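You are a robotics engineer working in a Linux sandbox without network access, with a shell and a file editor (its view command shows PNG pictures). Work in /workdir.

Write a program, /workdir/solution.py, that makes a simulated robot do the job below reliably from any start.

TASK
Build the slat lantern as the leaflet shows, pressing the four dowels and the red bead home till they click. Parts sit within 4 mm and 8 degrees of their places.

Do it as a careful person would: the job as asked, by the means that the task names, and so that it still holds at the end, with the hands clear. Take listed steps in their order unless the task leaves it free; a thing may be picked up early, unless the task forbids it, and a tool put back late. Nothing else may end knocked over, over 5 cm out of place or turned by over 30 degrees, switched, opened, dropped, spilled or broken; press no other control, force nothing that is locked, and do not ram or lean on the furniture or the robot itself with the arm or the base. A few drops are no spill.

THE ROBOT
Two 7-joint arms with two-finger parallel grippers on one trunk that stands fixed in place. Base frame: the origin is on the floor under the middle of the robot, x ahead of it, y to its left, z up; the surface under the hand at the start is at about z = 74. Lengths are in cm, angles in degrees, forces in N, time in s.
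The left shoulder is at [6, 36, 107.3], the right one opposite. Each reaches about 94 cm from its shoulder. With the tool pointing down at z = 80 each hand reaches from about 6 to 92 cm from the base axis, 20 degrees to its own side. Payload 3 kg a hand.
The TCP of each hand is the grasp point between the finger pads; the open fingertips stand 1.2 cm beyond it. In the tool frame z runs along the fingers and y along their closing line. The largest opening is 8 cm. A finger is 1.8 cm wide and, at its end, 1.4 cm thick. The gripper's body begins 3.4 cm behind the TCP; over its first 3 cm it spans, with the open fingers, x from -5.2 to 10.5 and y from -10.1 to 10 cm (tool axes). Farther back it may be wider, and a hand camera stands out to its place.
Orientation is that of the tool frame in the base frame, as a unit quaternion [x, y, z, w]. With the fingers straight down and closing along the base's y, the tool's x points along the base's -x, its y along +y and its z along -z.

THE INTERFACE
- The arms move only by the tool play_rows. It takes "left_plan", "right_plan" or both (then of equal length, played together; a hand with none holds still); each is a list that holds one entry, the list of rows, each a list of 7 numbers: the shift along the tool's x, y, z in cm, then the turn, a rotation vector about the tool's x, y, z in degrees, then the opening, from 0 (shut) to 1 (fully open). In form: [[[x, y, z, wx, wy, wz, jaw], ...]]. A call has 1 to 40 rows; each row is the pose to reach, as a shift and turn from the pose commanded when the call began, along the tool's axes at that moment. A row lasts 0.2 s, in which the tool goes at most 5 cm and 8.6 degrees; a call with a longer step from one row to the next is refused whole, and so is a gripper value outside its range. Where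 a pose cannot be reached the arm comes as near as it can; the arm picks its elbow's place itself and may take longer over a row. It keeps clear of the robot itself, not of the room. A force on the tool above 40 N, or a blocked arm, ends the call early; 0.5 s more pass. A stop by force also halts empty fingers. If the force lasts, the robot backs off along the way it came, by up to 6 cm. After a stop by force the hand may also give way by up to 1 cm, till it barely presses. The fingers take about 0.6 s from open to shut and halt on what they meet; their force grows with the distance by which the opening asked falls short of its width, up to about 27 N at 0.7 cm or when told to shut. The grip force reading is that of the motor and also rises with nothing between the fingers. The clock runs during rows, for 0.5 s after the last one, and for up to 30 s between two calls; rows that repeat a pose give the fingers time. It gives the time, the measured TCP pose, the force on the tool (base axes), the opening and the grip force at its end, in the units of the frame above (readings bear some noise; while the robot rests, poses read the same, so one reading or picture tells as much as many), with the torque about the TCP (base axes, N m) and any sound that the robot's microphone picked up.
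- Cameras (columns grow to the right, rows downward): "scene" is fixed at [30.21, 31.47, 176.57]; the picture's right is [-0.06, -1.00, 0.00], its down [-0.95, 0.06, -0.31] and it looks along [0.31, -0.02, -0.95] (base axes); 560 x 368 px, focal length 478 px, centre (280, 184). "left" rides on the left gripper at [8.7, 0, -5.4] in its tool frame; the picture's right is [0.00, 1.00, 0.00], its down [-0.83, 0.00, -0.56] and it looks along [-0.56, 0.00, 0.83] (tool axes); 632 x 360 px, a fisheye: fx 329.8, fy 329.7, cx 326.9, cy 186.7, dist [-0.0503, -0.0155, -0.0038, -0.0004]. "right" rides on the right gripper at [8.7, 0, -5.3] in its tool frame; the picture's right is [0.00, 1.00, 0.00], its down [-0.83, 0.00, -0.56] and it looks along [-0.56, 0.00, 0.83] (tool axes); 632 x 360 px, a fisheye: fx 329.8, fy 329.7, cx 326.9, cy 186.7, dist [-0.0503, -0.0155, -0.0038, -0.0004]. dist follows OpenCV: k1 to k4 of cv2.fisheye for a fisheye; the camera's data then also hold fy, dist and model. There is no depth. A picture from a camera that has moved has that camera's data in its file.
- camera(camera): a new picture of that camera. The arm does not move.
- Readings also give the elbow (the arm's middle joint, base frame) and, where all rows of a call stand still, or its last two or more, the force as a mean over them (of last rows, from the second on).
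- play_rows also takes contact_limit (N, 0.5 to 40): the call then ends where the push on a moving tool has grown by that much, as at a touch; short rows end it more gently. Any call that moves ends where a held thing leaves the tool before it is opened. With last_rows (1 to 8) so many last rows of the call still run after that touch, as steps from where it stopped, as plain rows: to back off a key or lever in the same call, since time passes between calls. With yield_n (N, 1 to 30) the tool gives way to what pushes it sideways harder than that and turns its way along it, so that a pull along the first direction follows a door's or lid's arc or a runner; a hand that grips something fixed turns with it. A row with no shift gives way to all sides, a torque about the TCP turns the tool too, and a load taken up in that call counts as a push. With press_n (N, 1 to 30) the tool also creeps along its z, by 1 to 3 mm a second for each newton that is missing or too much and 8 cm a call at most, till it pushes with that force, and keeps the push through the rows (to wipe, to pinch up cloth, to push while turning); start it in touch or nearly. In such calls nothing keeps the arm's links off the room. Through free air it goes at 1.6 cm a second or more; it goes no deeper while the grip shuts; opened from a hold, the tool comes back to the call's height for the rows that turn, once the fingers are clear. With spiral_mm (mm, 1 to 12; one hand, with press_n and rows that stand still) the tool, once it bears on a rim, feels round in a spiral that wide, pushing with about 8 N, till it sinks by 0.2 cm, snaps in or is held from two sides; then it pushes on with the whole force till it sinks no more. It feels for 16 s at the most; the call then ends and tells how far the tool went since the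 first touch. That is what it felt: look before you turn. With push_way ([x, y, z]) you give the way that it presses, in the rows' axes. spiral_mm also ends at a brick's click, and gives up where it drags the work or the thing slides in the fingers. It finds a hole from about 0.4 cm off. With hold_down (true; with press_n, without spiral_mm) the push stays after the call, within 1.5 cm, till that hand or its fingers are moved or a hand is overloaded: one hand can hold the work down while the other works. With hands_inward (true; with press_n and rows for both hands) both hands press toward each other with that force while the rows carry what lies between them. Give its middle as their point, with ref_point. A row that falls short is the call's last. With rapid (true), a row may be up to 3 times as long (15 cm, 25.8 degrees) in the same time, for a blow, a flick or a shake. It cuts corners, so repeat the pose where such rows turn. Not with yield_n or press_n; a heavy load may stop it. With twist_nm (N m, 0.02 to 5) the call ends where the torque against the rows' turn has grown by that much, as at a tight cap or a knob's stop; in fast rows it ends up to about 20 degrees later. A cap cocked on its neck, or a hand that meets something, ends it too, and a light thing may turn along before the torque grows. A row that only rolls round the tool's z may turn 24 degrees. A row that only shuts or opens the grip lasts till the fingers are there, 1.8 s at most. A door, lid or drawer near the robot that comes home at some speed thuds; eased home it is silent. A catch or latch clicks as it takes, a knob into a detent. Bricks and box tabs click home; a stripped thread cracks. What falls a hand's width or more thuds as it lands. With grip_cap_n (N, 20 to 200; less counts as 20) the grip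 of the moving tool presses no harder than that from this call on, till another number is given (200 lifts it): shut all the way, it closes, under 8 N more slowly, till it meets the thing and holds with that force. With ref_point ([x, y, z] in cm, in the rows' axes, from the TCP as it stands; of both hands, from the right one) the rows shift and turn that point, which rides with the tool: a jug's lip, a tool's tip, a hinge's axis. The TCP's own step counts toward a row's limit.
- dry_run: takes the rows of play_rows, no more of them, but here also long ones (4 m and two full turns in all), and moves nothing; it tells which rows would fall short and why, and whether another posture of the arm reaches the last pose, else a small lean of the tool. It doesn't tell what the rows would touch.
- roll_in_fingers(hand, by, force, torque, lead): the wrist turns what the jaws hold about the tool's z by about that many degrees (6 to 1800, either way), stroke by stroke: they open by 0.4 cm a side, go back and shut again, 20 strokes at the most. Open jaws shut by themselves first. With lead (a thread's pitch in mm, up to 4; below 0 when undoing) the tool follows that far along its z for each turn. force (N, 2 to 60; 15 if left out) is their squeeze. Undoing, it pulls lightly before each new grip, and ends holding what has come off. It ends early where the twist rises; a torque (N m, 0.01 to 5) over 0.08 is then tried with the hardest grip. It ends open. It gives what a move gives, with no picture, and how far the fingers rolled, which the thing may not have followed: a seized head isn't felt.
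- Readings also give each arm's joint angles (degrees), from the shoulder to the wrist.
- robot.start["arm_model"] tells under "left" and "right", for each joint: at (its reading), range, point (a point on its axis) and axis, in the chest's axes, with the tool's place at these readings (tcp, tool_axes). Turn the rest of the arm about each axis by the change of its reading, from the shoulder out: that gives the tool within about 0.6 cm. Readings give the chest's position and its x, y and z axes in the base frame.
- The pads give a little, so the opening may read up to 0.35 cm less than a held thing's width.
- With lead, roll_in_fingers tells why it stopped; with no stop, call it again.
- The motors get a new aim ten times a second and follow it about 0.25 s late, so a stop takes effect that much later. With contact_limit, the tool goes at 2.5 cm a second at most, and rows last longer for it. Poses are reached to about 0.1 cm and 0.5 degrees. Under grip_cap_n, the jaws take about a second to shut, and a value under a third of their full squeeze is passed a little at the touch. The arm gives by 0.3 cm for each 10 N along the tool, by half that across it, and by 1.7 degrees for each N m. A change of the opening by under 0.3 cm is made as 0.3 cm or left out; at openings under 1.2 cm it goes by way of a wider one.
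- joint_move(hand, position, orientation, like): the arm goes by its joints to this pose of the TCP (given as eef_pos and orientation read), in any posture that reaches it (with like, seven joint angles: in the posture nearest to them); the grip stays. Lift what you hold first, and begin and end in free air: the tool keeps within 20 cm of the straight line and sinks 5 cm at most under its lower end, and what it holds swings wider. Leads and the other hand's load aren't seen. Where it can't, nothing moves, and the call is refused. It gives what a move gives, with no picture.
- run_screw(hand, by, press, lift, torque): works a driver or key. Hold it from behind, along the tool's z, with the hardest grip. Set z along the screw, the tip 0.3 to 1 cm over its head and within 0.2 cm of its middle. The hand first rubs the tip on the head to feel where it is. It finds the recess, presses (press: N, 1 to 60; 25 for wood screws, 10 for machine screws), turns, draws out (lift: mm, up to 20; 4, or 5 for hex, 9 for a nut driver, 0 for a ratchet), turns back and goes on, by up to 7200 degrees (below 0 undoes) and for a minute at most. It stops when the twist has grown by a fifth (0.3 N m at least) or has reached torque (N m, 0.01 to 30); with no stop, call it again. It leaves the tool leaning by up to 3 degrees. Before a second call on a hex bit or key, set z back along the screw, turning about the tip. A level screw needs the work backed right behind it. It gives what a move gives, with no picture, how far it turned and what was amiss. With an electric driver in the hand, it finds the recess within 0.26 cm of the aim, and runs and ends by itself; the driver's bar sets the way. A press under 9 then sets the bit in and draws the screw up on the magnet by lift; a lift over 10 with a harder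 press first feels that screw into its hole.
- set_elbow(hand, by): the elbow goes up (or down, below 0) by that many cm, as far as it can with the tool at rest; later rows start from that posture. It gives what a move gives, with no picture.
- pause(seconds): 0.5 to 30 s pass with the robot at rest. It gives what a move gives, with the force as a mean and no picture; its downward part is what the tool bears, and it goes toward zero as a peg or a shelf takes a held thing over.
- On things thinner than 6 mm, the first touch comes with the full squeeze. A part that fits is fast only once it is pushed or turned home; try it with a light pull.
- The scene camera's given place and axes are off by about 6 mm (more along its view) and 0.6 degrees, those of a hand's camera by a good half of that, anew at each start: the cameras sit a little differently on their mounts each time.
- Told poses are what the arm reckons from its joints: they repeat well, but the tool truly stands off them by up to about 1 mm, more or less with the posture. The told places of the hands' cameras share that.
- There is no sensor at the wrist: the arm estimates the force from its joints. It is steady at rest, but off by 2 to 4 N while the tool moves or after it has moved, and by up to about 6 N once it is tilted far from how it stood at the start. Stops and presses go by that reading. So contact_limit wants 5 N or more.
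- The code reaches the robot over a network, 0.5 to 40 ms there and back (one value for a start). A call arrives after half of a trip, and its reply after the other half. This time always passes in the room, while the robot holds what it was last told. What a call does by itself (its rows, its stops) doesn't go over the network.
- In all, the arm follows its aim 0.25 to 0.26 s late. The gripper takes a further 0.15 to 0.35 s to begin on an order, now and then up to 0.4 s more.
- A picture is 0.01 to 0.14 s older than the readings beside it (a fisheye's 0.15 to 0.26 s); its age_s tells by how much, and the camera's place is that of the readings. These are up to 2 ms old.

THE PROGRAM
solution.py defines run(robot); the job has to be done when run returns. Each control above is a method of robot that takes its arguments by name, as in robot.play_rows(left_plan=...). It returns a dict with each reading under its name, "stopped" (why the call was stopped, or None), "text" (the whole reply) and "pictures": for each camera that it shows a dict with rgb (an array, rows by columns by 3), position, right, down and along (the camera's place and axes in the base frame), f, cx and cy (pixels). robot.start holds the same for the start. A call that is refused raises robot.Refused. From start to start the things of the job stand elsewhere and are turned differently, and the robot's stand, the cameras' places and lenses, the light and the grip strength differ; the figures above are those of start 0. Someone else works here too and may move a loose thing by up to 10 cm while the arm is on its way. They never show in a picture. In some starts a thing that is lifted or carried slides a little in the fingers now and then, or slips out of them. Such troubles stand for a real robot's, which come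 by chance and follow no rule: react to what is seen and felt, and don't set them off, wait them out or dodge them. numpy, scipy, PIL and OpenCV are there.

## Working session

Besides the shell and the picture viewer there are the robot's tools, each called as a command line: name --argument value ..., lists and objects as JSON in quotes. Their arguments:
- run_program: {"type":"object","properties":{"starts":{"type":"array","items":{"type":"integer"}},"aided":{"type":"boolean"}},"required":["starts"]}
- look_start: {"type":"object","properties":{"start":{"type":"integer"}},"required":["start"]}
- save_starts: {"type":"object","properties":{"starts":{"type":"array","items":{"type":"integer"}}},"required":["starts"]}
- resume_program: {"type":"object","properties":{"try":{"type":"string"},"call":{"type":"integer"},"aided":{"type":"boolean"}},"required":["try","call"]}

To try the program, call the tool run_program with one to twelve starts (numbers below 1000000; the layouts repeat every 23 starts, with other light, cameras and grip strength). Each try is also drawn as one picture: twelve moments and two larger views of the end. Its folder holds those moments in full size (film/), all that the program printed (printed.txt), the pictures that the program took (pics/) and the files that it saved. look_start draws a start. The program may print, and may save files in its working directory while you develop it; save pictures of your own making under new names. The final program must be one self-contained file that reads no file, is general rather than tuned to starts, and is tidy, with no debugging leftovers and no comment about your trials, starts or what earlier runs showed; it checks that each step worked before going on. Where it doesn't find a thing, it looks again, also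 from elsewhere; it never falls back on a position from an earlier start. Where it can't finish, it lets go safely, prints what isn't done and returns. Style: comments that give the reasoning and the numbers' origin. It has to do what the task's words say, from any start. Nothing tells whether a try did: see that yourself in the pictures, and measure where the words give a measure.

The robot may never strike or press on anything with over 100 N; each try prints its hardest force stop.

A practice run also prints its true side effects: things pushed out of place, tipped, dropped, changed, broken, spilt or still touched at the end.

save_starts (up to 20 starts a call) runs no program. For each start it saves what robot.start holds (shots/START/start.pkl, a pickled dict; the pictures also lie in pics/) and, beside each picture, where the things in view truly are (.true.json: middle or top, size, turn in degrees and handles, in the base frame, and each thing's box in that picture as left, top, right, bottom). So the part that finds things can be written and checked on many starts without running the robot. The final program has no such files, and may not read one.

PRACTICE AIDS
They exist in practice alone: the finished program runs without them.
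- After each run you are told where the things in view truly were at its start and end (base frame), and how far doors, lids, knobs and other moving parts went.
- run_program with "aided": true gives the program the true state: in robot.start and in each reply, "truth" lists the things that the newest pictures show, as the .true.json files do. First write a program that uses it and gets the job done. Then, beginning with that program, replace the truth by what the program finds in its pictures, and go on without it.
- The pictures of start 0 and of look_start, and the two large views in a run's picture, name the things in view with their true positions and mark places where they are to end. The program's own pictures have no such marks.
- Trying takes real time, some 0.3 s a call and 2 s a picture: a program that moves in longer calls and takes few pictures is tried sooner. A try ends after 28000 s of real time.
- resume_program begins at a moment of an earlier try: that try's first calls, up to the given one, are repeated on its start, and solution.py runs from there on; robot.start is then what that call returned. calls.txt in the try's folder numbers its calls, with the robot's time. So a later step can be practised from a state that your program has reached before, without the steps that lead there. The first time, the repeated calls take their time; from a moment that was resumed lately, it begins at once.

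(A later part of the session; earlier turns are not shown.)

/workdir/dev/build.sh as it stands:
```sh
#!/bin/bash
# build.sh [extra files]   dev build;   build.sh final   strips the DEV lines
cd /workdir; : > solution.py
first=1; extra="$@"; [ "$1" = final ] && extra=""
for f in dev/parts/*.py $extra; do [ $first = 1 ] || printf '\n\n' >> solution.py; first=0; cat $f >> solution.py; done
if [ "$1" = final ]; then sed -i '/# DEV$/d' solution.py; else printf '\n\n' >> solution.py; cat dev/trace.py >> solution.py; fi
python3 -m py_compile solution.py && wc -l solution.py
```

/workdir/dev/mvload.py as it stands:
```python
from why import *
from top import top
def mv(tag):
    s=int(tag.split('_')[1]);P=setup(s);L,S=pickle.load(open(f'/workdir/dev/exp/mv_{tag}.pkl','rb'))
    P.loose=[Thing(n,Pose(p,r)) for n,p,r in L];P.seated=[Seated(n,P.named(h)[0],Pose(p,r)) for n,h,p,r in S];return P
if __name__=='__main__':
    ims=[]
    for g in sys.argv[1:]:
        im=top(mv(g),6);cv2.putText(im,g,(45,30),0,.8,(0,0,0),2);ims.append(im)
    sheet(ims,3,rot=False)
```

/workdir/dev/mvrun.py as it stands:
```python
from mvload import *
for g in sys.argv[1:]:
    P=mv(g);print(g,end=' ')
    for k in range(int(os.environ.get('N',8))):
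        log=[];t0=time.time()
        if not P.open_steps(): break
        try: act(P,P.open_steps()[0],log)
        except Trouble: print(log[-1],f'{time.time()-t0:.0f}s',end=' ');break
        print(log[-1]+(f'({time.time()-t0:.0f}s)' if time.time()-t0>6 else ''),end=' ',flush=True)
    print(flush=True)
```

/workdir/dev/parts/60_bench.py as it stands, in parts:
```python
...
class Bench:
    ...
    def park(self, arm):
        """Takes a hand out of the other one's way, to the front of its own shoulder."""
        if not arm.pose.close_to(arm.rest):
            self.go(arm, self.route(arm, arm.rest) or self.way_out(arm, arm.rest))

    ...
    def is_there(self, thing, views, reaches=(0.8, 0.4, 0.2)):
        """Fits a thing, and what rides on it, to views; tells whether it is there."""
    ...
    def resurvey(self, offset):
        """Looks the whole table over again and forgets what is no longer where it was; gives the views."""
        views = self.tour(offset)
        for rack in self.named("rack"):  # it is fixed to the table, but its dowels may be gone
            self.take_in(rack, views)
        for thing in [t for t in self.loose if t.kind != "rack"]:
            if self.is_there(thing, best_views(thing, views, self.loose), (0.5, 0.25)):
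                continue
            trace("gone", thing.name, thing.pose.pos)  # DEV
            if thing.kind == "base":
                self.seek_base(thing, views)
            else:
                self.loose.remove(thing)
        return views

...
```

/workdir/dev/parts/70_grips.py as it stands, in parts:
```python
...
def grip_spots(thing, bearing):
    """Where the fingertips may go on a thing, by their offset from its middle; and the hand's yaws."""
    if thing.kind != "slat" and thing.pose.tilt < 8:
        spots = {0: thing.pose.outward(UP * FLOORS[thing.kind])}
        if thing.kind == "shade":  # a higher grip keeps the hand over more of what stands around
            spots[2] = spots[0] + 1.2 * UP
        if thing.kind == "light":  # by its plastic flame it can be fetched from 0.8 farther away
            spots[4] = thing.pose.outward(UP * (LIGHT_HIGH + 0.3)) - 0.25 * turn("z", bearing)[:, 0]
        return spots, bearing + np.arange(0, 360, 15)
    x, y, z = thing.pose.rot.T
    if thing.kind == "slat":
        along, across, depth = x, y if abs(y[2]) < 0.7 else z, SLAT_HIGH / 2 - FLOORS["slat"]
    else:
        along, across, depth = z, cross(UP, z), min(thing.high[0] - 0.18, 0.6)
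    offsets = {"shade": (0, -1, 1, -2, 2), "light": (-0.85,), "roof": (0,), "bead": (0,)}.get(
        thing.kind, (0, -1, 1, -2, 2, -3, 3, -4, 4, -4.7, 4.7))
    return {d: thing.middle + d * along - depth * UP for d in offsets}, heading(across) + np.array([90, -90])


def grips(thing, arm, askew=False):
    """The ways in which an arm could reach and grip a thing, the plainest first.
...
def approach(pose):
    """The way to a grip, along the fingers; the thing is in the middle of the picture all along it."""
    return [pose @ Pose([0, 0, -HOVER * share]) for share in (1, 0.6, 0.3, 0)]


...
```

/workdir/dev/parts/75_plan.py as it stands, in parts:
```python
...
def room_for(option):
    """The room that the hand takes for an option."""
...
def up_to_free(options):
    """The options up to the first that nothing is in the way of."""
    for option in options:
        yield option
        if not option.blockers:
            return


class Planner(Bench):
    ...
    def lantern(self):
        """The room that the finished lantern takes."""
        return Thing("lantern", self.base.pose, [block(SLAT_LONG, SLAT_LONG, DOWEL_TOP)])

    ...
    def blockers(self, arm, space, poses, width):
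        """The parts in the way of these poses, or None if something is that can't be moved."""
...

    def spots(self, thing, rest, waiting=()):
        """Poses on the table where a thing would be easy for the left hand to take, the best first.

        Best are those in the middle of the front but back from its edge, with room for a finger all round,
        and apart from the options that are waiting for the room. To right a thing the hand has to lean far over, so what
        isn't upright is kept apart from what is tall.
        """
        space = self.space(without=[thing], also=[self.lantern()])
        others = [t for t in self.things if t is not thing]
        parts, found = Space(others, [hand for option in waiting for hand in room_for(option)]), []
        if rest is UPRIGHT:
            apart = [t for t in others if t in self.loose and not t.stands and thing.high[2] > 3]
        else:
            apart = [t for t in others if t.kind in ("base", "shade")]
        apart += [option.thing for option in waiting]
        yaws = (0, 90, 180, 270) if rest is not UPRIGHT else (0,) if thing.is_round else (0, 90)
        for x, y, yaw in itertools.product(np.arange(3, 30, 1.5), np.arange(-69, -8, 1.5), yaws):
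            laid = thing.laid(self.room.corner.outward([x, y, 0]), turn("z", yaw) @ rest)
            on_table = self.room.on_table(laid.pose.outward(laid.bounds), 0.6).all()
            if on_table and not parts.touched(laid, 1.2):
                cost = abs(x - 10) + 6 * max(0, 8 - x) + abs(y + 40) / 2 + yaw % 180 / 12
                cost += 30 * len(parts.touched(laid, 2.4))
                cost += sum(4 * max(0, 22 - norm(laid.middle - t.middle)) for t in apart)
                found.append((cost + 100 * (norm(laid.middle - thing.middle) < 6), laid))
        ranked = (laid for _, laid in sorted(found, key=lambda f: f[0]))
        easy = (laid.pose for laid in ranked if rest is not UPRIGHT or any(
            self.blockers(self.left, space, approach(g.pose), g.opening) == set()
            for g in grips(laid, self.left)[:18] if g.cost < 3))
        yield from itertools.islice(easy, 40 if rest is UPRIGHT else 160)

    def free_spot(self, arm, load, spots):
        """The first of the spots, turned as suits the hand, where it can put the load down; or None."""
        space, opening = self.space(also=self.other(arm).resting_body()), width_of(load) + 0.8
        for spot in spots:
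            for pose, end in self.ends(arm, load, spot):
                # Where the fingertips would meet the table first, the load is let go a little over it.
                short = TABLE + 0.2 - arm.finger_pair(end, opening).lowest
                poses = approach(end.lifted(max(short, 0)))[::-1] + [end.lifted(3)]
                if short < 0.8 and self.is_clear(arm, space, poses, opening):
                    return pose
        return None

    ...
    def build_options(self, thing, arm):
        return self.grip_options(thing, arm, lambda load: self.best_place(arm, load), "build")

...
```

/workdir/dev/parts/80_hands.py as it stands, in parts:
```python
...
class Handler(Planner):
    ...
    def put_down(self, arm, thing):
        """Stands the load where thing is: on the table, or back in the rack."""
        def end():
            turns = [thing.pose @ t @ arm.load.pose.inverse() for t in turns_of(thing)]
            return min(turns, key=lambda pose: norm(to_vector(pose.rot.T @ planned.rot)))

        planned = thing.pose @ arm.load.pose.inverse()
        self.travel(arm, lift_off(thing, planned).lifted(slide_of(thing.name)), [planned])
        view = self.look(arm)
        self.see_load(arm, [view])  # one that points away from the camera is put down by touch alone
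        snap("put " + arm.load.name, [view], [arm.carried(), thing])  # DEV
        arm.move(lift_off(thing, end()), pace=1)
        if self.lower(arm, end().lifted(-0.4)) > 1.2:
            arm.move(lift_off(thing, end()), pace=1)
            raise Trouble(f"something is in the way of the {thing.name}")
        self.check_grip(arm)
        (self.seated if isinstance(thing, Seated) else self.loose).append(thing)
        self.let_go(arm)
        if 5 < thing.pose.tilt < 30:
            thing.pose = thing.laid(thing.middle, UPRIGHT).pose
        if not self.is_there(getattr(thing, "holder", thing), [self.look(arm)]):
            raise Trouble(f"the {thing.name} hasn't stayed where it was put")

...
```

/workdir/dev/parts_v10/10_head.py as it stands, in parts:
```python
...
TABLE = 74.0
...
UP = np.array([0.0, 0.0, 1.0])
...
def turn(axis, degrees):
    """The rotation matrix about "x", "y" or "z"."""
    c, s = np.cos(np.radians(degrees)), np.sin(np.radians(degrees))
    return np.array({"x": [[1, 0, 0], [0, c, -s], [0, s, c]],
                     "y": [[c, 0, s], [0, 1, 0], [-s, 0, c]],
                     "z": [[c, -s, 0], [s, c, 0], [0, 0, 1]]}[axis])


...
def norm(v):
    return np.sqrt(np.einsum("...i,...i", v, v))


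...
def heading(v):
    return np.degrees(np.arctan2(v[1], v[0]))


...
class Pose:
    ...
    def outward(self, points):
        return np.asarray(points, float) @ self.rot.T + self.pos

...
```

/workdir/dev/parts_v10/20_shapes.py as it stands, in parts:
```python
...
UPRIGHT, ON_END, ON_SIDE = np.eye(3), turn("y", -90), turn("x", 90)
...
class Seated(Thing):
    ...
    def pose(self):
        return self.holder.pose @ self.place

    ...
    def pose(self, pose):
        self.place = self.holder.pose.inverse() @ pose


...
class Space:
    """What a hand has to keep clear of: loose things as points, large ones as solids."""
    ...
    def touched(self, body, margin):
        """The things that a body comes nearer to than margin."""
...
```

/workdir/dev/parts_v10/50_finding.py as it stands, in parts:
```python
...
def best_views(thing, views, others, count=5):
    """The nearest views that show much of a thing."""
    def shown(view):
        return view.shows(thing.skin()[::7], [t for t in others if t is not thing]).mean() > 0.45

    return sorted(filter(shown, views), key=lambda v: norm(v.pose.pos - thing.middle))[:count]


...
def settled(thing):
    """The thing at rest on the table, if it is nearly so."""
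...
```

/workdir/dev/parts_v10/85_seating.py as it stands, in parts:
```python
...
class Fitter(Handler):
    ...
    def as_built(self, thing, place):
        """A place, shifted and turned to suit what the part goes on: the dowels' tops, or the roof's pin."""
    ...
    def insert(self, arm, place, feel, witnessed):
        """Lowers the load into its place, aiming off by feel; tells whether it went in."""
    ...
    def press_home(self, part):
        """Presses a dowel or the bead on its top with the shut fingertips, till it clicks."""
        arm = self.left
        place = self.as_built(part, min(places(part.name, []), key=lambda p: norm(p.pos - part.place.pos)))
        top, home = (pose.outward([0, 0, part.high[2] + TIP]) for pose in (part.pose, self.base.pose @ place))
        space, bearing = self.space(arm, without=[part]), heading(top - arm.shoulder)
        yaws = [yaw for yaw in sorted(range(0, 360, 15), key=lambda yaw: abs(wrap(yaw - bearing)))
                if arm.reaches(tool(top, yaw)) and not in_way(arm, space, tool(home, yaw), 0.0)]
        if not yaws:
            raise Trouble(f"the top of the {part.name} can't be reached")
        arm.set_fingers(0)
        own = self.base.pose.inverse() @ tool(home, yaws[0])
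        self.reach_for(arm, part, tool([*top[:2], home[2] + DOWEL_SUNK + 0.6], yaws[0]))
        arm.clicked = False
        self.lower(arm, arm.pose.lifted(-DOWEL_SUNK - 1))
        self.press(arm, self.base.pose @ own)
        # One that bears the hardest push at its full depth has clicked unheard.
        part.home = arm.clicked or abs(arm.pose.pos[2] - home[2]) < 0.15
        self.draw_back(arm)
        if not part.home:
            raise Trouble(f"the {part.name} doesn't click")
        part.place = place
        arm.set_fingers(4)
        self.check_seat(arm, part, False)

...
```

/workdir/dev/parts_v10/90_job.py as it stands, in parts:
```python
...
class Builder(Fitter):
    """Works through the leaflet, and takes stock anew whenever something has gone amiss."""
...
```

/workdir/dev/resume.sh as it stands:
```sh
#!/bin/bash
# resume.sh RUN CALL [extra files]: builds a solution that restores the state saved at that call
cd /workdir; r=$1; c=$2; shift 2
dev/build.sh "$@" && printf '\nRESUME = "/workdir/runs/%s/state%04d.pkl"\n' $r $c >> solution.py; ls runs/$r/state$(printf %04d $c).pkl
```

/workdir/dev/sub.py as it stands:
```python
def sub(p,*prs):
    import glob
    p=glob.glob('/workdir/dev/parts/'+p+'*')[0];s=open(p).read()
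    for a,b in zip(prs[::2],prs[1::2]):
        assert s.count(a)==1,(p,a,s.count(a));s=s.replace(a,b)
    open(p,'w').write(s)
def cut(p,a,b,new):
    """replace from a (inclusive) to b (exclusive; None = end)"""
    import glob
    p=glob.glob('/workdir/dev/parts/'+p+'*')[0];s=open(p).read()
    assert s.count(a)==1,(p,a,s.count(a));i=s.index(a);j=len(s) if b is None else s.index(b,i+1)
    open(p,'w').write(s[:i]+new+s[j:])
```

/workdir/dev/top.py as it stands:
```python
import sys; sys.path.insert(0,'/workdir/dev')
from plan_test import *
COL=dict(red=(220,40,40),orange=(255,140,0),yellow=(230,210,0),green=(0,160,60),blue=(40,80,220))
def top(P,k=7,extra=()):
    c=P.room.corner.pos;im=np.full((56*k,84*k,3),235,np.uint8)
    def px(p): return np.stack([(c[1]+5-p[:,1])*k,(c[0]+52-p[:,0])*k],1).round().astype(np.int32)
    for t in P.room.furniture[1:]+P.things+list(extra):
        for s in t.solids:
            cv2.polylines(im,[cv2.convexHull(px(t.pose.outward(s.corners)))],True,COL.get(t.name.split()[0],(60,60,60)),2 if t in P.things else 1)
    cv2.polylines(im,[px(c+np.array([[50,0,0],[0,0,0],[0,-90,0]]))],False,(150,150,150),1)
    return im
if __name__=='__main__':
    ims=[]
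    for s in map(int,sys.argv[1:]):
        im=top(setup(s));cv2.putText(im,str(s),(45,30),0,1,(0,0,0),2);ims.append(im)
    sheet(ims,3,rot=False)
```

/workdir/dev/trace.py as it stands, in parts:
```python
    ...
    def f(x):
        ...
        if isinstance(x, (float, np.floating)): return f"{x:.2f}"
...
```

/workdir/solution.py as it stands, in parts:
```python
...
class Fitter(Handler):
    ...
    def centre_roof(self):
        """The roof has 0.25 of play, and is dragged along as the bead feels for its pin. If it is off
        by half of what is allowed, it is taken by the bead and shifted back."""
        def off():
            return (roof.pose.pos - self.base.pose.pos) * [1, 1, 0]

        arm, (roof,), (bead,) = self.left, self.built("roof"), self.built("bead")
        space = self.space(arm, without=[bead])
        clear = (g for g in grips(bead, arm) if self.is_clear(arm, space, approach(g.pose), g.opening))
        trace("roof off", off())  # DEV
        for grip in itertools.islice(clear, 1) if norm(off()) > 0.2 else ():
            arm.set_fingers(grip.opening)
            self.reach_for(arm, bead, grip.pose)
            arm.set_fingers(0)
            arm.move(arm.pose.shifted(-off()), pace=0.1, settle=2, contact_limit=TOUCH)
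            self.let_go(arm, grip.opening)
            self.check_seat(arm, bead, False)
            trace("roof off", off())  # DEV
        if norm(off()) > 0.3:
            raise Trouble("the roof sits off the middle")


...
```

View /workdir/v/a.png

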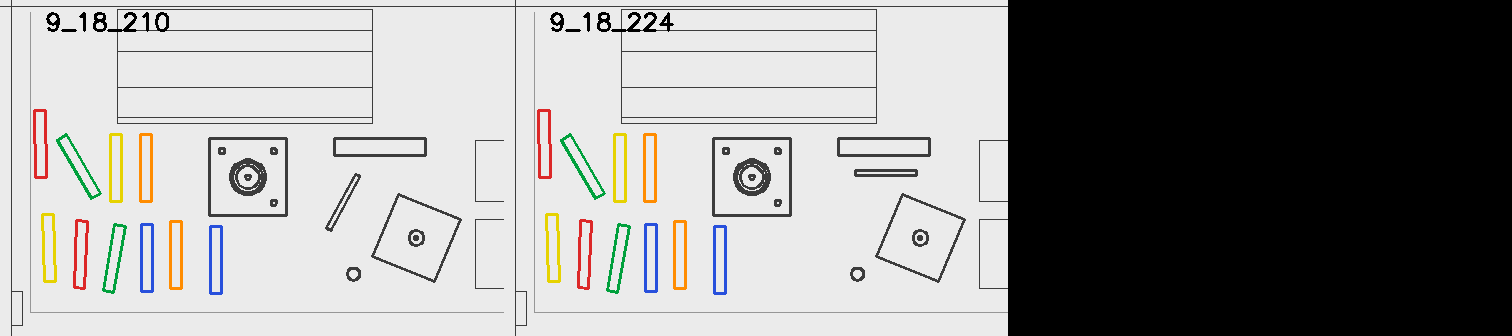

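```bash
cd /workdir/dev; sed -n 1,140p parts/50_finding.py | grep -n "def freedom_of" -A22; grep -n "def find_anyhow" -B2 -A62 parts/50_finding.py
```

```text
129:def freedom_of(thing):
130-    """How a thing can be out of place: one that rests on the table can only shift and turn on it."""
131-    if not thing.rests:
132-        return ASKEW
133-    upward = np.abs(thing.pose.rot[2]).round()
134-    return np.r_[3 * (1 - upward), 30 * upward * [1, 1, not thing.is_round]]
135-
136-
137-def share_of(colour, points, views, others=(), unseen=0.0):
138-    """How much of what the views show of some points has a colour; unseen, if they show none of them."""
139-    seen = np.array([view.shows(points, others) for view in views])
140-    values = np.array([sample(view.colour(colour), view.project(points)) for view in views])
271-
272-
273:def find_anyhow(name, views, room, known):
274-    """Seeks a part that may lie in any way, also on top of others; gives it, or None."""
275-    def fitted(thing, freedom, reaches):
276-        others = [*known, room.leaflet]
277-        return fit(thing, best_views(thing, views, others), freedom, others, reaches)
278-
279-    def is_possible(thing):
280-        """It has to be borne by something, and to be clear of all but what it may hang on or stand in."""
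281-        gaps = {t: t.distance(thing.skin()).min() for t in [*known, room.table]}
282-        sunk = any(gap < -0.35 and t.kind not in ("dowel", "shade") for t, gap in gaps.items())
283-        twin = any(t.name == name and t.distance(thing.middle) < 0 for t in known)
284-        if min(gaps.values()) > 0.4 or sunk or twin:
285-            return False
286-        if thing.kind == "dowel":
287-            return is_wood(thing, views, known)
288-        return thing.kind != "light" or has_flame(thing, best_views(thing, views, known))
289-
290-    def likelihood(thing):
291-        """Where it fits as well, a thing is rather taken to stand as it should."""
292-        score = fitted(thing, freedom_of(thing), (0.3,)) + 0.04 * thing.stands + 0.03 * thing.rests
293-        if thing.kind == "slat":
294-            score += 0.4 * hole_evidence(thing, best_views(thing, views, known), known)
295-        return score
296-
297-    guesses = [Thing(name, pose) for pose in poses_for(name, views, room, known)]
298-    found = find([name], views, room, known) + [
299-        settled(g) for g in guesses if fitted(g, (1.5, 1.5, 1.5, 20, 20, 20), (1.2, 0.8, 0.5, 0.3)) > enough(g)]
300-    scored = [(score, t) for score, t in zip(map(likelihood, found), found) if score > enough(t) and is_possible(t)]
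301-    trace("anyhow", name, [(round(float(s), 2), t.middle, round(t.pose.tilt), bool(t.rests)) for s, t in scored])  # DEV
302-    return max(scored, key=lambda pair: pair[0])[1] if scored else None
303-
304-
305-def is_mark(name):
306-    """Things with long, sharp edges serve as marks for the calibration."""
307-    return name.split()[-1] in ("base", "roof", "rack", "slat")
308-
309-
310-def calibrate(views, things):
311-    """Fits the cameras' mounts, together with the marks, to views from several sides."""
312-    marks = [t for t in things if is_mark(t.name)]
313-    cameras = list({id(v.camera): v.camera for v in views}.values())
314-    for reach in (0.8, 0.4, 0.25):
315-        edges = [Edges(t, v, reach, things) for t in marks for v in views
316-                 if norm(t.middle - v.pose.pos) < 50]
317-        adjust(edges, {t: ON_TABLE for t in marks}, cameras)
318-
319-
320-def along_grain(base, views, others):
321-    """The base's pose with its x axis along the grain, where the brightness varies least."""
322-    spots = np.mgrid[-5.6:5.7:0.4, -5.6:5.7:0.4, 0:1].transpose(1, 2, 3, 0)[:, :, 0]
323-    bare = (norm(spots) > RING_RADIUS + 0.7) & (np.abs(np.abs(spots[..., :2]) - HOLE).max(-1) > 0.9)
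324-    points, streaks = base.pose.outward(spots + UP * BASE_HIGH), np.zeros(2)
325-    for view in best_views(base, views, others, 3):
326-        seen = bare & view.shows(points.reshape(-1, 3), [t for t in others if t is not base]).reshape(bare.shape)
327-        white = np.where(seen, sample(view.colour("white"), view.project(points)), np.nan)
328-        streaks += [np.nanmedian(np.abs(w[4:] - 2 * w[2:-2] + w[:-4])) for w in (white, white.T)]
329-    return base.pose @ Pose(rot=turn("z", 90 * np.argmin(streaks)))
```

```bash
cd /workdir/dev; grep -n "def settled" -A22 parts/50_finding.py; sed -n 36,75p parts/20_shapes.py
```

```text
229:def settled(thing):
230-    """The thing at rest on the table, if it is nearly so."""
231-    if thing.kind in REVERSIBLE and thing.pose.tilt > 90:
232-        thing = thing.turned(OVER)
233-    if thing.is_round and thing.pose.tilt > 8:
234-        thing = thing.turned(turn("z", heading(thing.pose.rot[2]) - 90))  # its y axis upward
235-    rot = thing.pose.rot
236-    axis = np.argmax(np.abs(rot[2]))
237-    lean = swing(rot[:, axis] * np.sign(rot[2, axis]), UP)
238-    laid = thing.laid(thing.middle, from_vector(lean) @ rot)
239-    moved = laid.pose.outward(thing.bounds) - thing.pose.outward(thing.bounds)
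240-    return laid if np.abs(moved[:, 2]).max() < 0.45 else thing
241-
242-
243-# The half length and the radius of a capsule that holds a part.
244-CAPSULES = {"slat": (4.8, 1.3), "dowel": (4.8, 0.5), "roof": (0, 8), "bead": (0, 1.4), "shade": (0, 4.4)}
245-
246-
247-def poses_for(name, views, room, known):
248-    """Rough poses of a part that may have fallen: from its colour in space, or by heights if it has none."""
249-    part = Thing(name, Pose())
250-    lying = [turn("z", yaw) @ ON_SIDE for yaw in range(0, 180, 30)]
251-    if part.kind in ("light", "shade", "roof"):


class Round(Box):
    """A convex body turned about z, from (height, radius) pairs; for distances, a cylinder."""

    def __init__(self, profile, colour=None):
        heights, radii = np.array(profile, float).T
        self.colour, self.radius = colour, radii.max()
        self.low = np.array([-self.radius, -self.radius, heights.min()])
        self.high = np.array([self.radius, self.radius, heights.max()])
        self.corners = np.vstack([circle(r, 48) + UP * z for z, r in profile])

    def distance(self, points):
        over = np.stack([norm(points[..., :2]) - self.radius,
                         np.maximum(self.low[2] - points[..., 2], points[..., 2] - self.high[2])], -1)
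        return norm(np.maximum(over, 0)) + np.minimum(over.max(-1), 0)

    def crossing(self, eye, ways):
        enter, leave = Box.crossing(self, eye, ways)
        a, b = (ways[:, :2] ** 2).sum(1) + 1e-12, ways[:, :2] @ eye[:2]
        square = b * b - a * (eye[:2] @ eye[:2] - self.radius ** 2)
        root = np.sqrt(np.maximum(square, 0))
        return np.maximum(enter, (-b - root) / a), np.minimum(leave, (-b + root) / a)

    @cached_property
    def skin(self):
        across, _, heights = self.ticks()
        return np.vstack([circle(self.radius, 3 * len(across)) + UP * z for z in heights])


def circle(radius, count):
    a = np.arange(count) * 2 * np.pi / count
    return np.stack([radius * np.cos(a), radius * np.sin(a), 0 * a], 1)


def block(long, wide, high, colour=None, eased=0.0):
    """A block on its foot. Level edges that are eased draw its outline in."""
    box = Box([-long / 2, -wide / 2, 0], [long / 2, wide / 2, high], colour)
    if eased:
        box.corners = np.vstack([box_corners(box.low + d, box.high - d) for d in ([eased, eased, 0], UP * eased)])
```

```bash
cd /workdir/dev; cat > /tmp/e6.py <<'EOF'
import sys; sys.path.insert(0,'/workdir/dev')
from sub import *
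sub('80','''        if 5 < thing.pose.tilt < 30:
            thing.pose = thing.laid(thing.middle, UPRIGHT).pose
''','''        if thing.pose.tilt > 5:  # one that was let go tipped has fallen onto its feet
            thing.pose = (thing.laid(thing.middle, UPRIGHT) if thing.pose.tilt < 30 else settled(thing)).pose
''')
sub('70','''    return {d: thing.middle + d * along - depth * UP for d in offsets}, heading(across) + np.array([90, -90])
''','''    spots = {d: np.maximum(thing.middle + d * along - depth * UP, [-np.inf, -np.inf, TABLE + 0.18]) for d in offsets}
    return spots, heading(across) + np.array([90, -90])
''')
cut('75','    def spots(self, thing, rest','    def free_spot','''    def spots(self, thing, rest, waiting=()):
        """Poses on the table where a thing would be easy to take, the best first.

        Best are those in the middle of the front but back from its edge, with room for a finger all
        round, and apart from the options that are waiting for the room. To right a thing the hand
        has to lean far over, so what isn't upright is kept apart from what is tall.
        """
        def is_easy(laid):
            if rest is UPRIGHT:
                return any(self.blockers(self.left, space, approach(g.pose), g.opening) == set()
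                           for g in grips(laid, self.left)[:18] if g.cost < 3)
            options = (option for arm in (self.left, self.right) for option in self.build_options(laid, arm))
            return thing.kind != "dowel" or any(not option.blockers for option in options)

        space = self.space(without=[thing], also=[self.lantern()])
        others = [t for t in self.things if t is not thing]
        parts, found = Space(others, [hand for option in waiting for hand in room_for(option)]), []
        if rest is UPRIGHT:
            apart = [t for t in others if t in self.loose and not t.stands and thing.high[2] > 3]
        else:
            apart = [t for t in others if t.kind in ("base", "shade")]
        apart += [option.thing for option in waiting]
        yaws = (0, 90, 180, 270) if rest is not UPRIGHT else (0,) if thing.is_round else (0, 90)
        yaws = (0, 45, 90, 135) if rest is ON_SIDE and thing.kind == "dowel" else yaws
        for x, y, yaw in itertools.product(np.arange(3, 30, 1.5), np.arange(-69, -8, 1.5), yaws):
            laid = thing.laid(self.room.corner.outward([x, y, 0]), turn("z", yaw) @ rest)
            on_table = self.room.on_table(laid.pose.outward(laid.bounds), 0.6).all()
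            if on_table and not parts.touched(laid, 1.2):
                cost = abs(x - 10) + 6 * max(0, 8 - x) + abs(y + 40) / 2 + yaw % 180 / 12
                cost += 30 * len(parts.touched(laid, 2.4))
                cost += sum(4 * max(0, 22 - norm(laid.middle - t.middle)) for t in apart)
                found.append((cost + 100 * (norm(laid.middle - thing.middle) < 6), laid))
        ranked = (laid for _, laid in sorted(found, key=lambda f: f[0]))
        most = 40 if rest is UPRIGHT else 10 if thing.kind == "dowel" else 160
        yield from itertools.islice((laid.pose for laid in ranked if is_easy(laid)), most)

''')
EOF
python3 /tmp/e6.py; ./build.sh; cat > t_sp.py <<'EOF'
from mvload import *
import lib
P=mv(sys.argv[1]);t=[x for x in P.loose if x.name=='dowel'][0];P.loose.remove(t)
for yaw in (0,45,90,135):
  print('yaw',yaw)
  for x in (24,20,16,12,8,4):
    row=''
    for y in range(-10,-70,-4):
        laid=t.laid(P.room.corner.outward([x,y,0]),turn('z',yaw)@ON_SIDE)
        if Space(P.things,[]).touched(laid,1.2): row+=' .';continue
        r=[min([len(o.blockers) for o in up_to_free(P.build_options(laid,A))]+[9]) for A in (P.left,P.right)]
        row+=' '+('L' if r[0]==0 else 'R' if r[1]==0 else str(min(r)) if min(r)<9 else 'x')
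    print('%2d'%x,row,flush=True)
EOF
time python3 t_sp.py 9_18_210
```

```text
2801 solution.py
yaw 0
24  . . . . . . . . . . x x x x x
20  . . . . . . . . . . x x . . .
16  . . . . . . . . . . x . . . .
12  . . . . . . . . L L R . . . .
 8  . . . . . . . . L L . . . . .
 4  . . . . . . . . L L . . . . .
yaw 45
24  . . . . . . . . . . . . . . .
20  . . . . . . . . . . x x R . .
16  . . . . . . . . . x x x . . .
12  . . . . . . . . R R R R . . .
 8  . . . . . . . R R R R . . . .
 4  . . . . . . . R L R . . . . .
yaw 90
24  . . . x x . . . . x . . . . .
20  . . . . . . . . . R . . . . .
16  . . . . . . . . . R R x . . .
12  . . . . . . . . . R R . . . .
 8  . . . . . . 1 R R R x . . . .
 4  . . . . . . R R R R x . . . .
yaw 135
24  . . . . . . . . . . L . . . .
20  . . . . . . . . . . L L . . .
16  . . . . . . . . . . L . . . .
12  . . . . . . . . . . . . . . .
 8  . . . . . . . L L L . . . . .
 4  . . . . . . . L L L L . . . .
real	2m21.169s
user	2m21.279s
sys	0m0.028s
```

```bash
cd /workdir/dev; cat > /tmp/e7.py <<'EOF'
import sys; sys.path.insert(0,'/workdir/dev')
from sub import *
sub('75','''        if rest is UPRIGHT:
            apart = [t for t in others if t in self.loose and not t.stands and thing.high[2] > 3]
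        else:
            apart = [t for t in others if t.kind in ("base", "shade")]
        apart += [option.thing for option in waiting]
        yaws = (0, 90, 180, 270) if rest is not UPRIGHT else (0,) if thing.is_round else (0, 90)
        yaws = (0, 45, 90, 135) if rest is ON_SIDE and thing.kind == "dowel" else yaws
''','''        if rest is UPRIGHT:
            apart = [t for t in others if t in self.loose and not t.stands and thing.high[2] > 3]
            yaws, most = (0,) if thing.is_round else (0, 90), 40
        else:
            apart = [t for t in others if t.kind in ("base", "shade")]
            yaws, most = ((0, 45, 90, 135), 12) if thing.kind == "dowel" else ((0, 90, 180, 270), 160)
        apart += [option.thing for option in waiting]
''','''        most = 40 if rest is UPRIGHT else 10 if thing.kind == "dowel" else 160
''','')
EOF
python3 /tmp/e7.py; ./build.sh;  (OMP_NUM_THREADS=1 N=5 timeout 570 python3 mvrun.py 9_18_210 9_18_0 11_0_8 > /tmp/d1.txt 2>&1 & OMP_NUM_THREADS=1 N=5 timeout 570 python3 mvrun.py 9_18_2 11_1_4 > /tmp/d2.txt 2>&1; wait); cat /tmp/d1.txt /tmp/d2.txt
```

```text
2800 solution.py
9_18_210 SHIFTend:dd~[57  4](62s) ddRp-44o1~~ rs~~ SHIFT:ys^5[62  5](11s) SHIFT:os[59 11](10s) 
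9_18_0 SHIFT:bs[62 32](12s) PUSH[-3 -6]:ddp16o180 SHIFTend:dd~[57  4](60s) ddRp-44o1~~~ rs~ 
11_0_8 .(17s) .(19s) .(19s) NONE(dowel@[(83.1, 22.6)]) 29s 
9_18_2 PUSH[-3 -7]@2.4:ddp-40(6s) SHIFTend:dd^4[56 32](50s) ddp-44~ . SHIFT:ys^5[62  2](13s) 
11_1_4 ddp28(15s) ddp20^7(16s) ddp12(15s) NONE(dowel@[(68.0, 8.2)]) 57s 
```

```bash
cd /workdir; cat > dev/exp/stop_dowel.py <<'EOF'
_adv = Builder.advance
def _advance(self, name):
    if name.endswith("slat"): raise SystemExit
    return _adv(self, name)
def _adv2(self, name):
    if name.endswith("slat"): self.open_steps = lambda: []; self.centre_roof = lambda: None; return
    return _adv(self, name)
Builder.advance = _adv2
EOF
dev/resume.sh 037_start156 210 dev/exp/stop_dowel.py
```

```text
2810 solution.py
runs/037_start156/state0210.pkl
```

resume_program --try "037_start156" --call 210

```text
start 156: the program ran to its end; ended at 673 s after 90 calls; force stops 0; side effects: none; picture: runs/038_start156/film.png
truly, at the start (base frame, cm): lantern base middle [74.5, 15.5, 75.5], turned -90.0 degrees; battery tea light middle [67.5, 3.9, 75.7], turned -137.0 degrees; cut bottle shade middle [60.6, 14.4, 77.3], turned -12.0 degrees; red slat middle [61.6, 43.4, 74.7], turned -2.0 degrees; red slat middle [79.9, 50.1, 74.7], turned 1.0 degrees; orange slat middle [61.5, 27.5, 74.7], turned 0.0 degrees; orange slat middle [76.0, 32.5, 74.7], turned 0.0 degrees; yellow slat middle [62.6, 48.6, 74.7], turned 2.0 degrees; yellow slat middle [76.0, 37.5, 74.7], turned 0.0 degrees; green slat middle [60.9, 37.8, 74.7], turned 170.0 degrees; green slat middle [76.2, 43.6, 74.7], turned 30.0 degrees; blue slat middle [60.7, 20.8, 74.7], turned 180.0 degrees; blue slat middle [75.3, 26.9, 74.7], turned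 6.0 degrees; lantern roof middle [64.3, -12.4, 75.8], turned -23.0 degrees; dowel middle [79.5, -0.5, 79.5], turned -180.0 degrees; dowel middle [79.5, -4.5, 79.5], turned -180.0 degrees
truly, at the end (base frame, cm): lantern base middle [74.4, 15.5, 75.5], turned -90.0 degrees; battery tea light middle [74.5, 15.5, 78.1], turned -130.0 degrees; cut bottle shade middle [74.4, 15.5, 79.7], turned -6.0 degrees; red slat middle [61.6, 43.4, 74.7], turned -2.0 degrees; red slat middle [79.9, 50.1, 74.7], turned 1.0 degrees; orange slat middle [61.5, 27.5, 74.7], turned 0.0 degrees; orange slat middle [76.0, 32.5, 74.7], turned 0.0 degrees; yellow slat middle [62.6, 48.6, 74.7], turned 2.0 degrees; yellow slat middle [76.0, 37.5, 74.7], turned 0.0 degrees; green slat middle [60.9, 37.8, 74.7], turned 170.0 degrees; green slat middle [76.2, 43.6, 74.7], turned 30.0 degrees; blue slat middle [60.7, 20.8, 74.7], turned 180.0 degrees; blue slat middle [60.9, 32.4, 74.7], turned 0.0 degrees; lantern roof middle [64.3, -12.4, 75.8], turned -23.0 degrees; dowel middle [70.1, 11.2, 80.1], turned -171.0 degrees; dowel middle [70.2, 19.9, 80.1], turned -106.0 degrees
truly, parts that move: door lever turns from 0 (shut) to 40 (open) degrees: -0 at the start, -0 to -0 on the way, -0 at the end
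the top of the dowel can't be reached
The lantern is built.
```

```bash
cd /workdir; cut -c1-210 runs/038_start156/trace.txt | grep -v "refit\|press" | head -60
```

```text
[210] ===== dowel : shift dowel left [74.79 -2.82 74.4 ] 0 0 2.30 (57.39,4.41,74.40 r[100.8 -41.8 100.8])
[213] posture [ 40.7  50.3 -15.4  77.1  14.7  54.4  -6.4] [-1.05 -0.23  1.38  0.05 -1.15 -0.28  0.57] [ 29.69  18.52 121.4 ]
[214] travel left 4 None [70.3 -0.3 81.9] [ 40.5  53.1 -14.9  76.7  14.6  52.   -6.2] [ 30.31  18.12 119.91]
[216] down None [-0.07 -0.08  0.01] [1.  0.2 1.1] [ 38.9  60.4 -12.9  73.4  15.4  47.9  -6.5]
[217] gripped dowel 0.67 [0.9 0.  1.2] (-5.13,-0.00,0.99 r[-0. 90.  0.])
[218] lifted None 0.67 [-0.1 -0.3  1.5]
[220] travel left 7 None [61.01  0.73 79.31] [  11.8   43.9   22.5  101.4  -24.7   39.7 -177.5] [ 32.2   27.32 124.8 ]
[221] load dowel 1.00 (0.38,0.02,0.07 r[-0.1 -2.6 -0. ])
[223] lower stopped in row 14 (left hand): the force on the tool changed by as much as was asked; the commanded pose now lies on the row's line, as far along as the tool got [ 0.07 -0.02  0.48] [-1.5 -1.9  2.5]
[226] ===== dowel : build dowel right [57.51  4.32 74.4 ] -44 1 2.30 (4.30,4.30,0.95 r[ -0.  -0. -90.])
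[230] posture [-23.5 -12.1  15.8 138.1   4.   53.4 -10.3] [ 1.1  -0.14 -1.08  0.19 -0.24 -0.4   0.3 ] [  8.02 -34.4  139.91]
[233] travel right 3 None [65.25 -3.33 80.33] [ 2.7 58.6 23.4 75.8 20.1 70.4 53.6] [ 36.69 -31.3  117.32]
[235] down None [-0.02 -0.01 -0.02] [ 1.2 -1.8  0.7] [ 5.2 60.9 23.8 79.8 21.2 63.1 52.7]
[236] gripped dowel 0.67 [ 1.3 -1.   0.7] (3.75,0.00,5.35 r[   0. -134.    0.])
[237] lifted None 0.67 [ 0.7 -0.9 -2.2]
[238] posture [15.2 55.2 10.1 80.4 34.  68.6 47.6] [-0.45  0.06  0.59  0.05 -0.64 -0.14  0.51] [ 35.09 -26.6  118.71]
[239] travel right 5 None [68.95 19.8  84.38] [ 74.6  73.3 -47.3  69.8   8.6  21.4  59.2] [ 20.31  -6.9  110.99]
[241] travel left 3 None [70.13 38.88 92.57] [  -6.1   26.3    0.7  104.2   17.    52.1 -106.1] [ 27.31  38.18 132.  ]
[243] lantern 0.73 [ 0.01 -0.08  0.  ] -1.08 [ 0.27 -0.19 -0.01 -0.2  -0.23  0.81]
[243] load dowel 0.73 (0.07,-0.07,-0.09 r[-0.1 -0.7 -0. ])
[243] aim [0.1  0.08 0.14] [ 0.4   0.77 -1.12] [ 74.6  73.3 -47.3  69.8   8.6  21.4  59.2]
[245] lower stopped in row 9 (right hand): the force on the tool changed by as much as was asked; the commanded pose now lies on the row's line, as far along as the tool got [0.03 0.04 0.95] [-1.7  0.1  1.7] 0.
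[255] eased [-0.07 -0.03 -0.69] [-1.8 -1.   2.3]
[257] lantern 0.66 [ 0.12 -0.1   0.  ] -1.06 [ 0.81 -0.09 -0.   -0.07 -0.72  1.46]
[257] load dowel 0.72 (0.27,0.04,-0.03 r[ 0.8 -0.   0. ])
[257] in (-0.00,0.02,-0.72 r[0.7 0.1 1.1]) 0.73
[261] lantern 0.67 [-0.12  0.13  0.  ] 1.92 [-0.27 -0.1  -0.11 -0.07  0.43  0.27]
[261] sits dowel 0.70 [ 0.02 -0.    0.26] (4.33,4.28,1.21 r[  0.3  -0.3 -90. ]) top [ 4.27  4.28 11.41]
[261] TROUBLE the top of the dowel can't be reached
[262] travel left 3 None [57.99 35.81 96.99] [  8.2   2.9  -8.1 131.1   0.8  45.9  -0.4] [ 15.79  35.7  138.41]
[264] travel left 3 None [ 71.95  37.82 102.01] [ 4.9 28.7 -8.1 84.3  3.3 77.3 -3.6] [ 28.3   35.18 131.11]
[266] travel left 2 None [70.07 21.69 95.02] [  7.4  26.    5.8 100.9  -2.9  53.5 -55.4] [ 26.91  32.4  132.1 ]
[268] travel left 2 None [68.04 15.82 93.95] [ 22.9  26.   -5.4 102.6   2.6  51.4  16.3] [ 25.91  28.39 132.11]
[270] travel left 3 None [69.94  9.8  95.02] [ 32.4  32.4 -12.3  91.2   7.9  57.2  72.8] [ 27.   24.8 129.7]
[272] travel left 3 None [60.04 -0.16 99.02] [ 33.   21.7   0.9 101.1  -0.5  56.8  19. ] [ 22.21  25.31 133.6 ]
[276] posture [ 24.3  19.5   0.4 122.6  -0.6  37.9  25.1] [ 0.47  0.07 -0.39 -0.12 -0.24  0.06  0.25] [ 22.7  -28.41 134.31]
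[277] travel right 4 None [ 58.04 -12.28 100.04] [ 23.7   8.5   0.8 118.5   0.1  53.1  24.4] [ 17.7  -30.7  137.31]
[279] travel right 3 None [ 75.94 -16.28 102.02] [16.3 39.3 -1.4 67.6  2.3 77.7 14.7] [ 31.41 -28.79 126.6 ]
[281] travel right 2 None [64.01  1.9  95.97] [ 24.5  32.   10.5  90.1  -6.5  58.7 -18. ] [ 26.9 -24.8 129.8]
[283] travel right 3 None [66.04 -6.21 96.97] [29.6 26.7 -3.8 96.7  2.  56.6 54.8] [ 25.  -25.8 131.8]
[287] travel left 2 None [70.18 19.77 94.83] [21.2 27.2 -8.  99.4  4.6 54.  -3.8] [ 26.71  29.23 131.71]
[289] down None [ 0.02 -0.03 -0.  ] [-0.1 -1.5  2.2] [ 20.9  32.6  -7.3 101.3   5.   46.2  -4. ]
[290] lower stopped in row 10 (left hand): the force on the tool changed by as much as was asked; the commanded pose now lies on the row's line, as far along as the tool got [ 0.05 -0.03  0.84] [ 1.5 -0.6  2.2]
[296] eased [0.06 0.01 0.1 ] [ 0.5 -0.2  1.2]
[299] lantern 0.81 [0.01 0.   0.  ] -0.09 
[299] sits dowel 0.76 [0.09 0.01 0.  ] (4.25,4.22,0.95 r[ 0.1  0.6 -0. ]) top [ 4.36  4.21 11.15]
```

```bash
cd /workdir/dev; grep -n "def best_views" -A16 parts/*.py | cut -d- -f3-; cat > /tmp/e8.py <<'EOF'
import sys; sys.path.insert(0,'/workdir/dev')
from sub import *
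sub('85','''        arm = self.left
        place = self.as_built(part''','''        arm = self.left
        self.park(self.right)
        place = self.as_built(part''')
sub('60','''            if self.is_there(thing, best_views(thing, views, self.loose), (0.5, 0.25)):
                continue
''','''            near = any(norm(view.pose.pos - thing.middle) < 45 for view in views)  # farther off, little shows
            if not near or self.is_there(thing, best_views(thing, views, self.loose), (0.5, 0.25)):
                continue
''')
EOF
python3 /tmp/e8.py; ./build.sh
```

```text
parts/50_finding.py:121:def best_views(thing, views, others, count=5):
    """The nearest views that show much of a thing."""
    def shown(view):
        return view.shows(thing.skin()[::7], [t for t in others if t is not thing]).mean() > 0.45

    return sorted(filter(shown, views), key=lambda v: norm(v.pose.pos - thing.middle))[:count]


def freedom_of(thing):
    """How a thing can be out of place: one that rests on the table can only shift and turn on it."""
    if not thing.rests:
        return ASKEW
    upward = np.abs(thing.pose.rot[2]).round()
    return np.r_[3 * (1 - upward), 30 * upward * [1, 1, not thing.is_round]]


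def share_of(colour, points, views, others=(), unseen=0.0):
2802 solution.py
```

```bash
cd /workdir; ls runs/036_start159/state*; cut -c1-200 runs/036_start159/trace.txt | grep -v "travel\|press" | tail -12; grep -h "sits roof" runs/033_start153/trace.txt | tail -2 | cut -c1-200; ls runs/033_start153/state* | tail -2; cat dev/trace.py | grep -n "def resumed" -A28
```

```text
runs/036_start159/state0464.pkl
runs/036_start159/state0478.pkl
[475] lower stopped in row 9 (left hand): the force on the tool changed by as much as was asked; the commanded pose now lies on the row's line, as far along as the tool got [0.03 0.   0.4 ] [0.4 0.4 2
[478] lantern 0.54 [0.01 0.01 0.  ] 0.11 
[478] sits roof 0.76 [ 0.05  0.17 -0.01] (0.12,-0.12,9.95 r[ -0.   -0.2 -89.9]) top [ 0.11 -0.11 13.55]
[478] sits bead 0.95 [0.12 0.11 0.11] (0.10,-0.13,12.61 r[  -0.   -0. -105.]) top [ 0.1  -0.13 14.71]
[481] refit base 0.61 [-0.02 -0.01  0.  ] -0.05
[482] down None [-0.05 -0.04 -0.03] [-0.8  0.1  0.7] [ 9.  36.2  9.4 89.4 -6.8 55.1  5.7]
[483] lower stopped in row 10 (left hand): the force on the tool changed by as much as was asked; the commanded pose now lies on the row's line, as far along as the tool got [ 0.05 -0.06  0.52] [-0.1 
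[487] eased [ 0.03 -0.04 -0.05] [-1.3  1.1  4. ]
[490] lantern 0.59 [ 0.02 -0.    0.  ] 0.00 
[490] sits roof 0.85 [ 0.02 -0.01 -0.02] (0.10,-0.14,9.93 r[  0.    0.  -89.9]) top [ 0.1  -0.14 13.53]
[490] sits bead 0.82 [-0.03  0.01  0.  ] (0.13,-0.08,12.55 r[0. 0. 0.]) top [ 0.13 -0.08 14.65]
[490] roof off [0.13 0.11 0.  ]
[380] sits roof 0.77 [ 0.01 -0.   -0.01] (-0.00,-0.05,9.90 r[-0.2  0.1  0.2]) top [ 0.01 -0.04 13.5 ]
[391] sits roof 0.70 [ 0.11 -0.01 -0.01] (-0.01,-0.15,9.89 r[-0.  -0.1  0.2]) top [-0.01 -0.15 13.49]
runs/033_start153/state0356.pkl
runs/033_start153/state0371.pkl
42:def resumed(b):
43-    if RESUME: restore(b, RESUME)
44-    return RESUME
```

```bash
cd /workdir; dev/resume.sh 036_start159 478; sed -i 's/if norm(off()) > 0.2 else/if norm(off()) > 0.1 else/' solution.py; grep -n "norm(off())" solution.py
```

```text
2802 solution.py
runs/036_start159/state0478.pkl
2599:        for grip in itertools.islice(clear, 1) if norm(off()) > 0.1 else ():
2607:        if norm(off()) > 0.3:
```

resume_program --try "036_start159" --call 478

```text
start 159: the program ran to its end; ended at 1069 s after 10 calls; force stops 0; side effects: none; picture: runs/039_start159/film.png
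truly, at the start (base frame, cm): lantern base middle [73.0, 15.8, 75.5], turned -86.0 degrees; battery tea light middle [61.4, 15.1, 75.7], turned -69.0 degrees; cut bottle shade middle [65.4, -0.7, 77.3], turned -14.0 degrees; red slat middle [60.2, 42.3, 74.7], turned 1.0 degrees; red slat middle [83.7, 48.4, 74.7], turned -8.0 degrees; orange slat middle [58.0, 23.3, 74.7], turned 21.0 degrees; orange slat middle [75.9, 32.4, 74.7], turned 3.0 degrees; yellow slat middle [67.3, 47.7, 74.7], turned -9.0 degrees; yellow slat middle [74.9, 36.9, 74.7], turned -4.0 degrees; green slat middle [62.0, 38.0, 74.7], turned -2.0 degrees; green slat middle [87.8, 42.9, 74.7], turned -5.0 degrees; blue slat middle [60.7, 32.4, 74.7], turned -3.0 degrees; blue slat middle [76.2, 27.0, 74.7], turned -6.0 degrees; lantern roof middle [88.8, -13.6, 75.8], turned 94.0 degrees; dowel middle [79.5, -0.5, 79.5], turned 180.0 degrees; dowel middle [79.5, -4.5, 79.5], turned 180.0 degrees
truly, at the end (base frame, cm): lantern base middle [72.9, 15.9, 75.5], turned -86.0 degrees; cut bottle shade middle [73.0, 15.8, 79.7], turned 7.0 degrees; red slat middle [77.2, 16.1, 77.1], turned -86.0 degrees; red slat middle [68.6, 15.6, 77.1], turned -86.0 degrees; orange slat middle [72.7, 20.1, 78.6], turned 4.0 degrees; orange slat middle [73.2, 11.5, 78.6], turned 4.0 degrees; yellow slat middle [68.7, 15.5, 80.1], turned -86.0 degrees; yellow slat middle [77.2, 16.1, 80.1], turned -86.0 degrees; green slat middle [73.3, 11.5, 81.6], turned 4.0 degrees; green slat middle [72.7, 20.1, 81.6], turned 4.0 degrees; blue slat middle [77.3, 16.2, 83.1], turned -85.0 degrees; blue slat middle [68.7, 15.5, 83.1], turned -86.0 degrees; lantern roof middle [73.0, 15.9, 85.7], turned 94.0 degrees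; dowel middle [68.4, 19.9, 80.1], turned -167.0 degrees; dowel middle [69.0, 11.3, 80.1], turned -161.0 degrees; dowel middle [77.0, 20.4, 80.1], turned -146.0 degrees
The lantern is built.
```

```bash
cd /workdir; cut -c1-200 runs/039_start159/trace.txt | tail -14; cat runs/039_start159/calls.txt | tail -12 | cut -c1-150;  cat runs/036_start159/calls.txt | sed -n '476,492p' | cut -c1-150
```

```text
[478] roof off [0.11 0.12 0.  ]
[480] travel left 2 None [73.18 16.03 94.76] [ 8.5 34.3 10.  88.2 -6.7 58.3  4.2] [ 29.98  31.01 128.79]
[481] refit base 0.70 [ 0.   -0.01  0.  ] -0.02
[482] down None [-0.05 -0.02 -0.01] [0.2 1.  1.2] [ 8.9 39.3  9.3 90.  -7.6 51.5  4.4]
[487] lantern 0.58 [-0.01 -0.02  0.  ] -0.08 
[487] sits roof 0.84 [-0.02 -0.04 -0.01] (0.07,-0.09,9.94 r[  0.1  -0.1 -89.9]) top [ 0.07 -0.1  13.54]
[487] sits bead 0.82 [-0.05 -0.04  0.  ] (0.06,-0.08,12.61 r[  -0.   -0. -105.]) top [ 0.06 -0.08 14.71]
[487] roof off [0.09 0.08 0.  ]
477 1050.9 s play_rows
478 1050.9 s camera
479 1052.5 s play_rows
480 1054.4 s play_rows
481 1054.4 s camera
482 1058.5 s play_rows
483 1060.1 s play_rows
484 1061.6 s play_rows
485 1063.1 s play_rows
486 1065.1 s play_rows
487 1065.1 s camera
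488 1069.2 s play_rows
476 1049.0 s play_rows
477 1050.9 s play_rows
478 1050.9 s camera
479 1052.7 s play_rows
480 1055.2 s play_rows
481 1055.2 s camera
482 1059.3 s play_rows
483 1061.9 s play_rows
484 1062.9 s play_rows
485 1063.8 s play_rows
486 1064.7 s play_rows
487 1065.7 s play_rows
488 1067.6 s play_rows
489 1069.1 s play_rows
490 1069.1 s camera
491 1073.1 s play_rows
```

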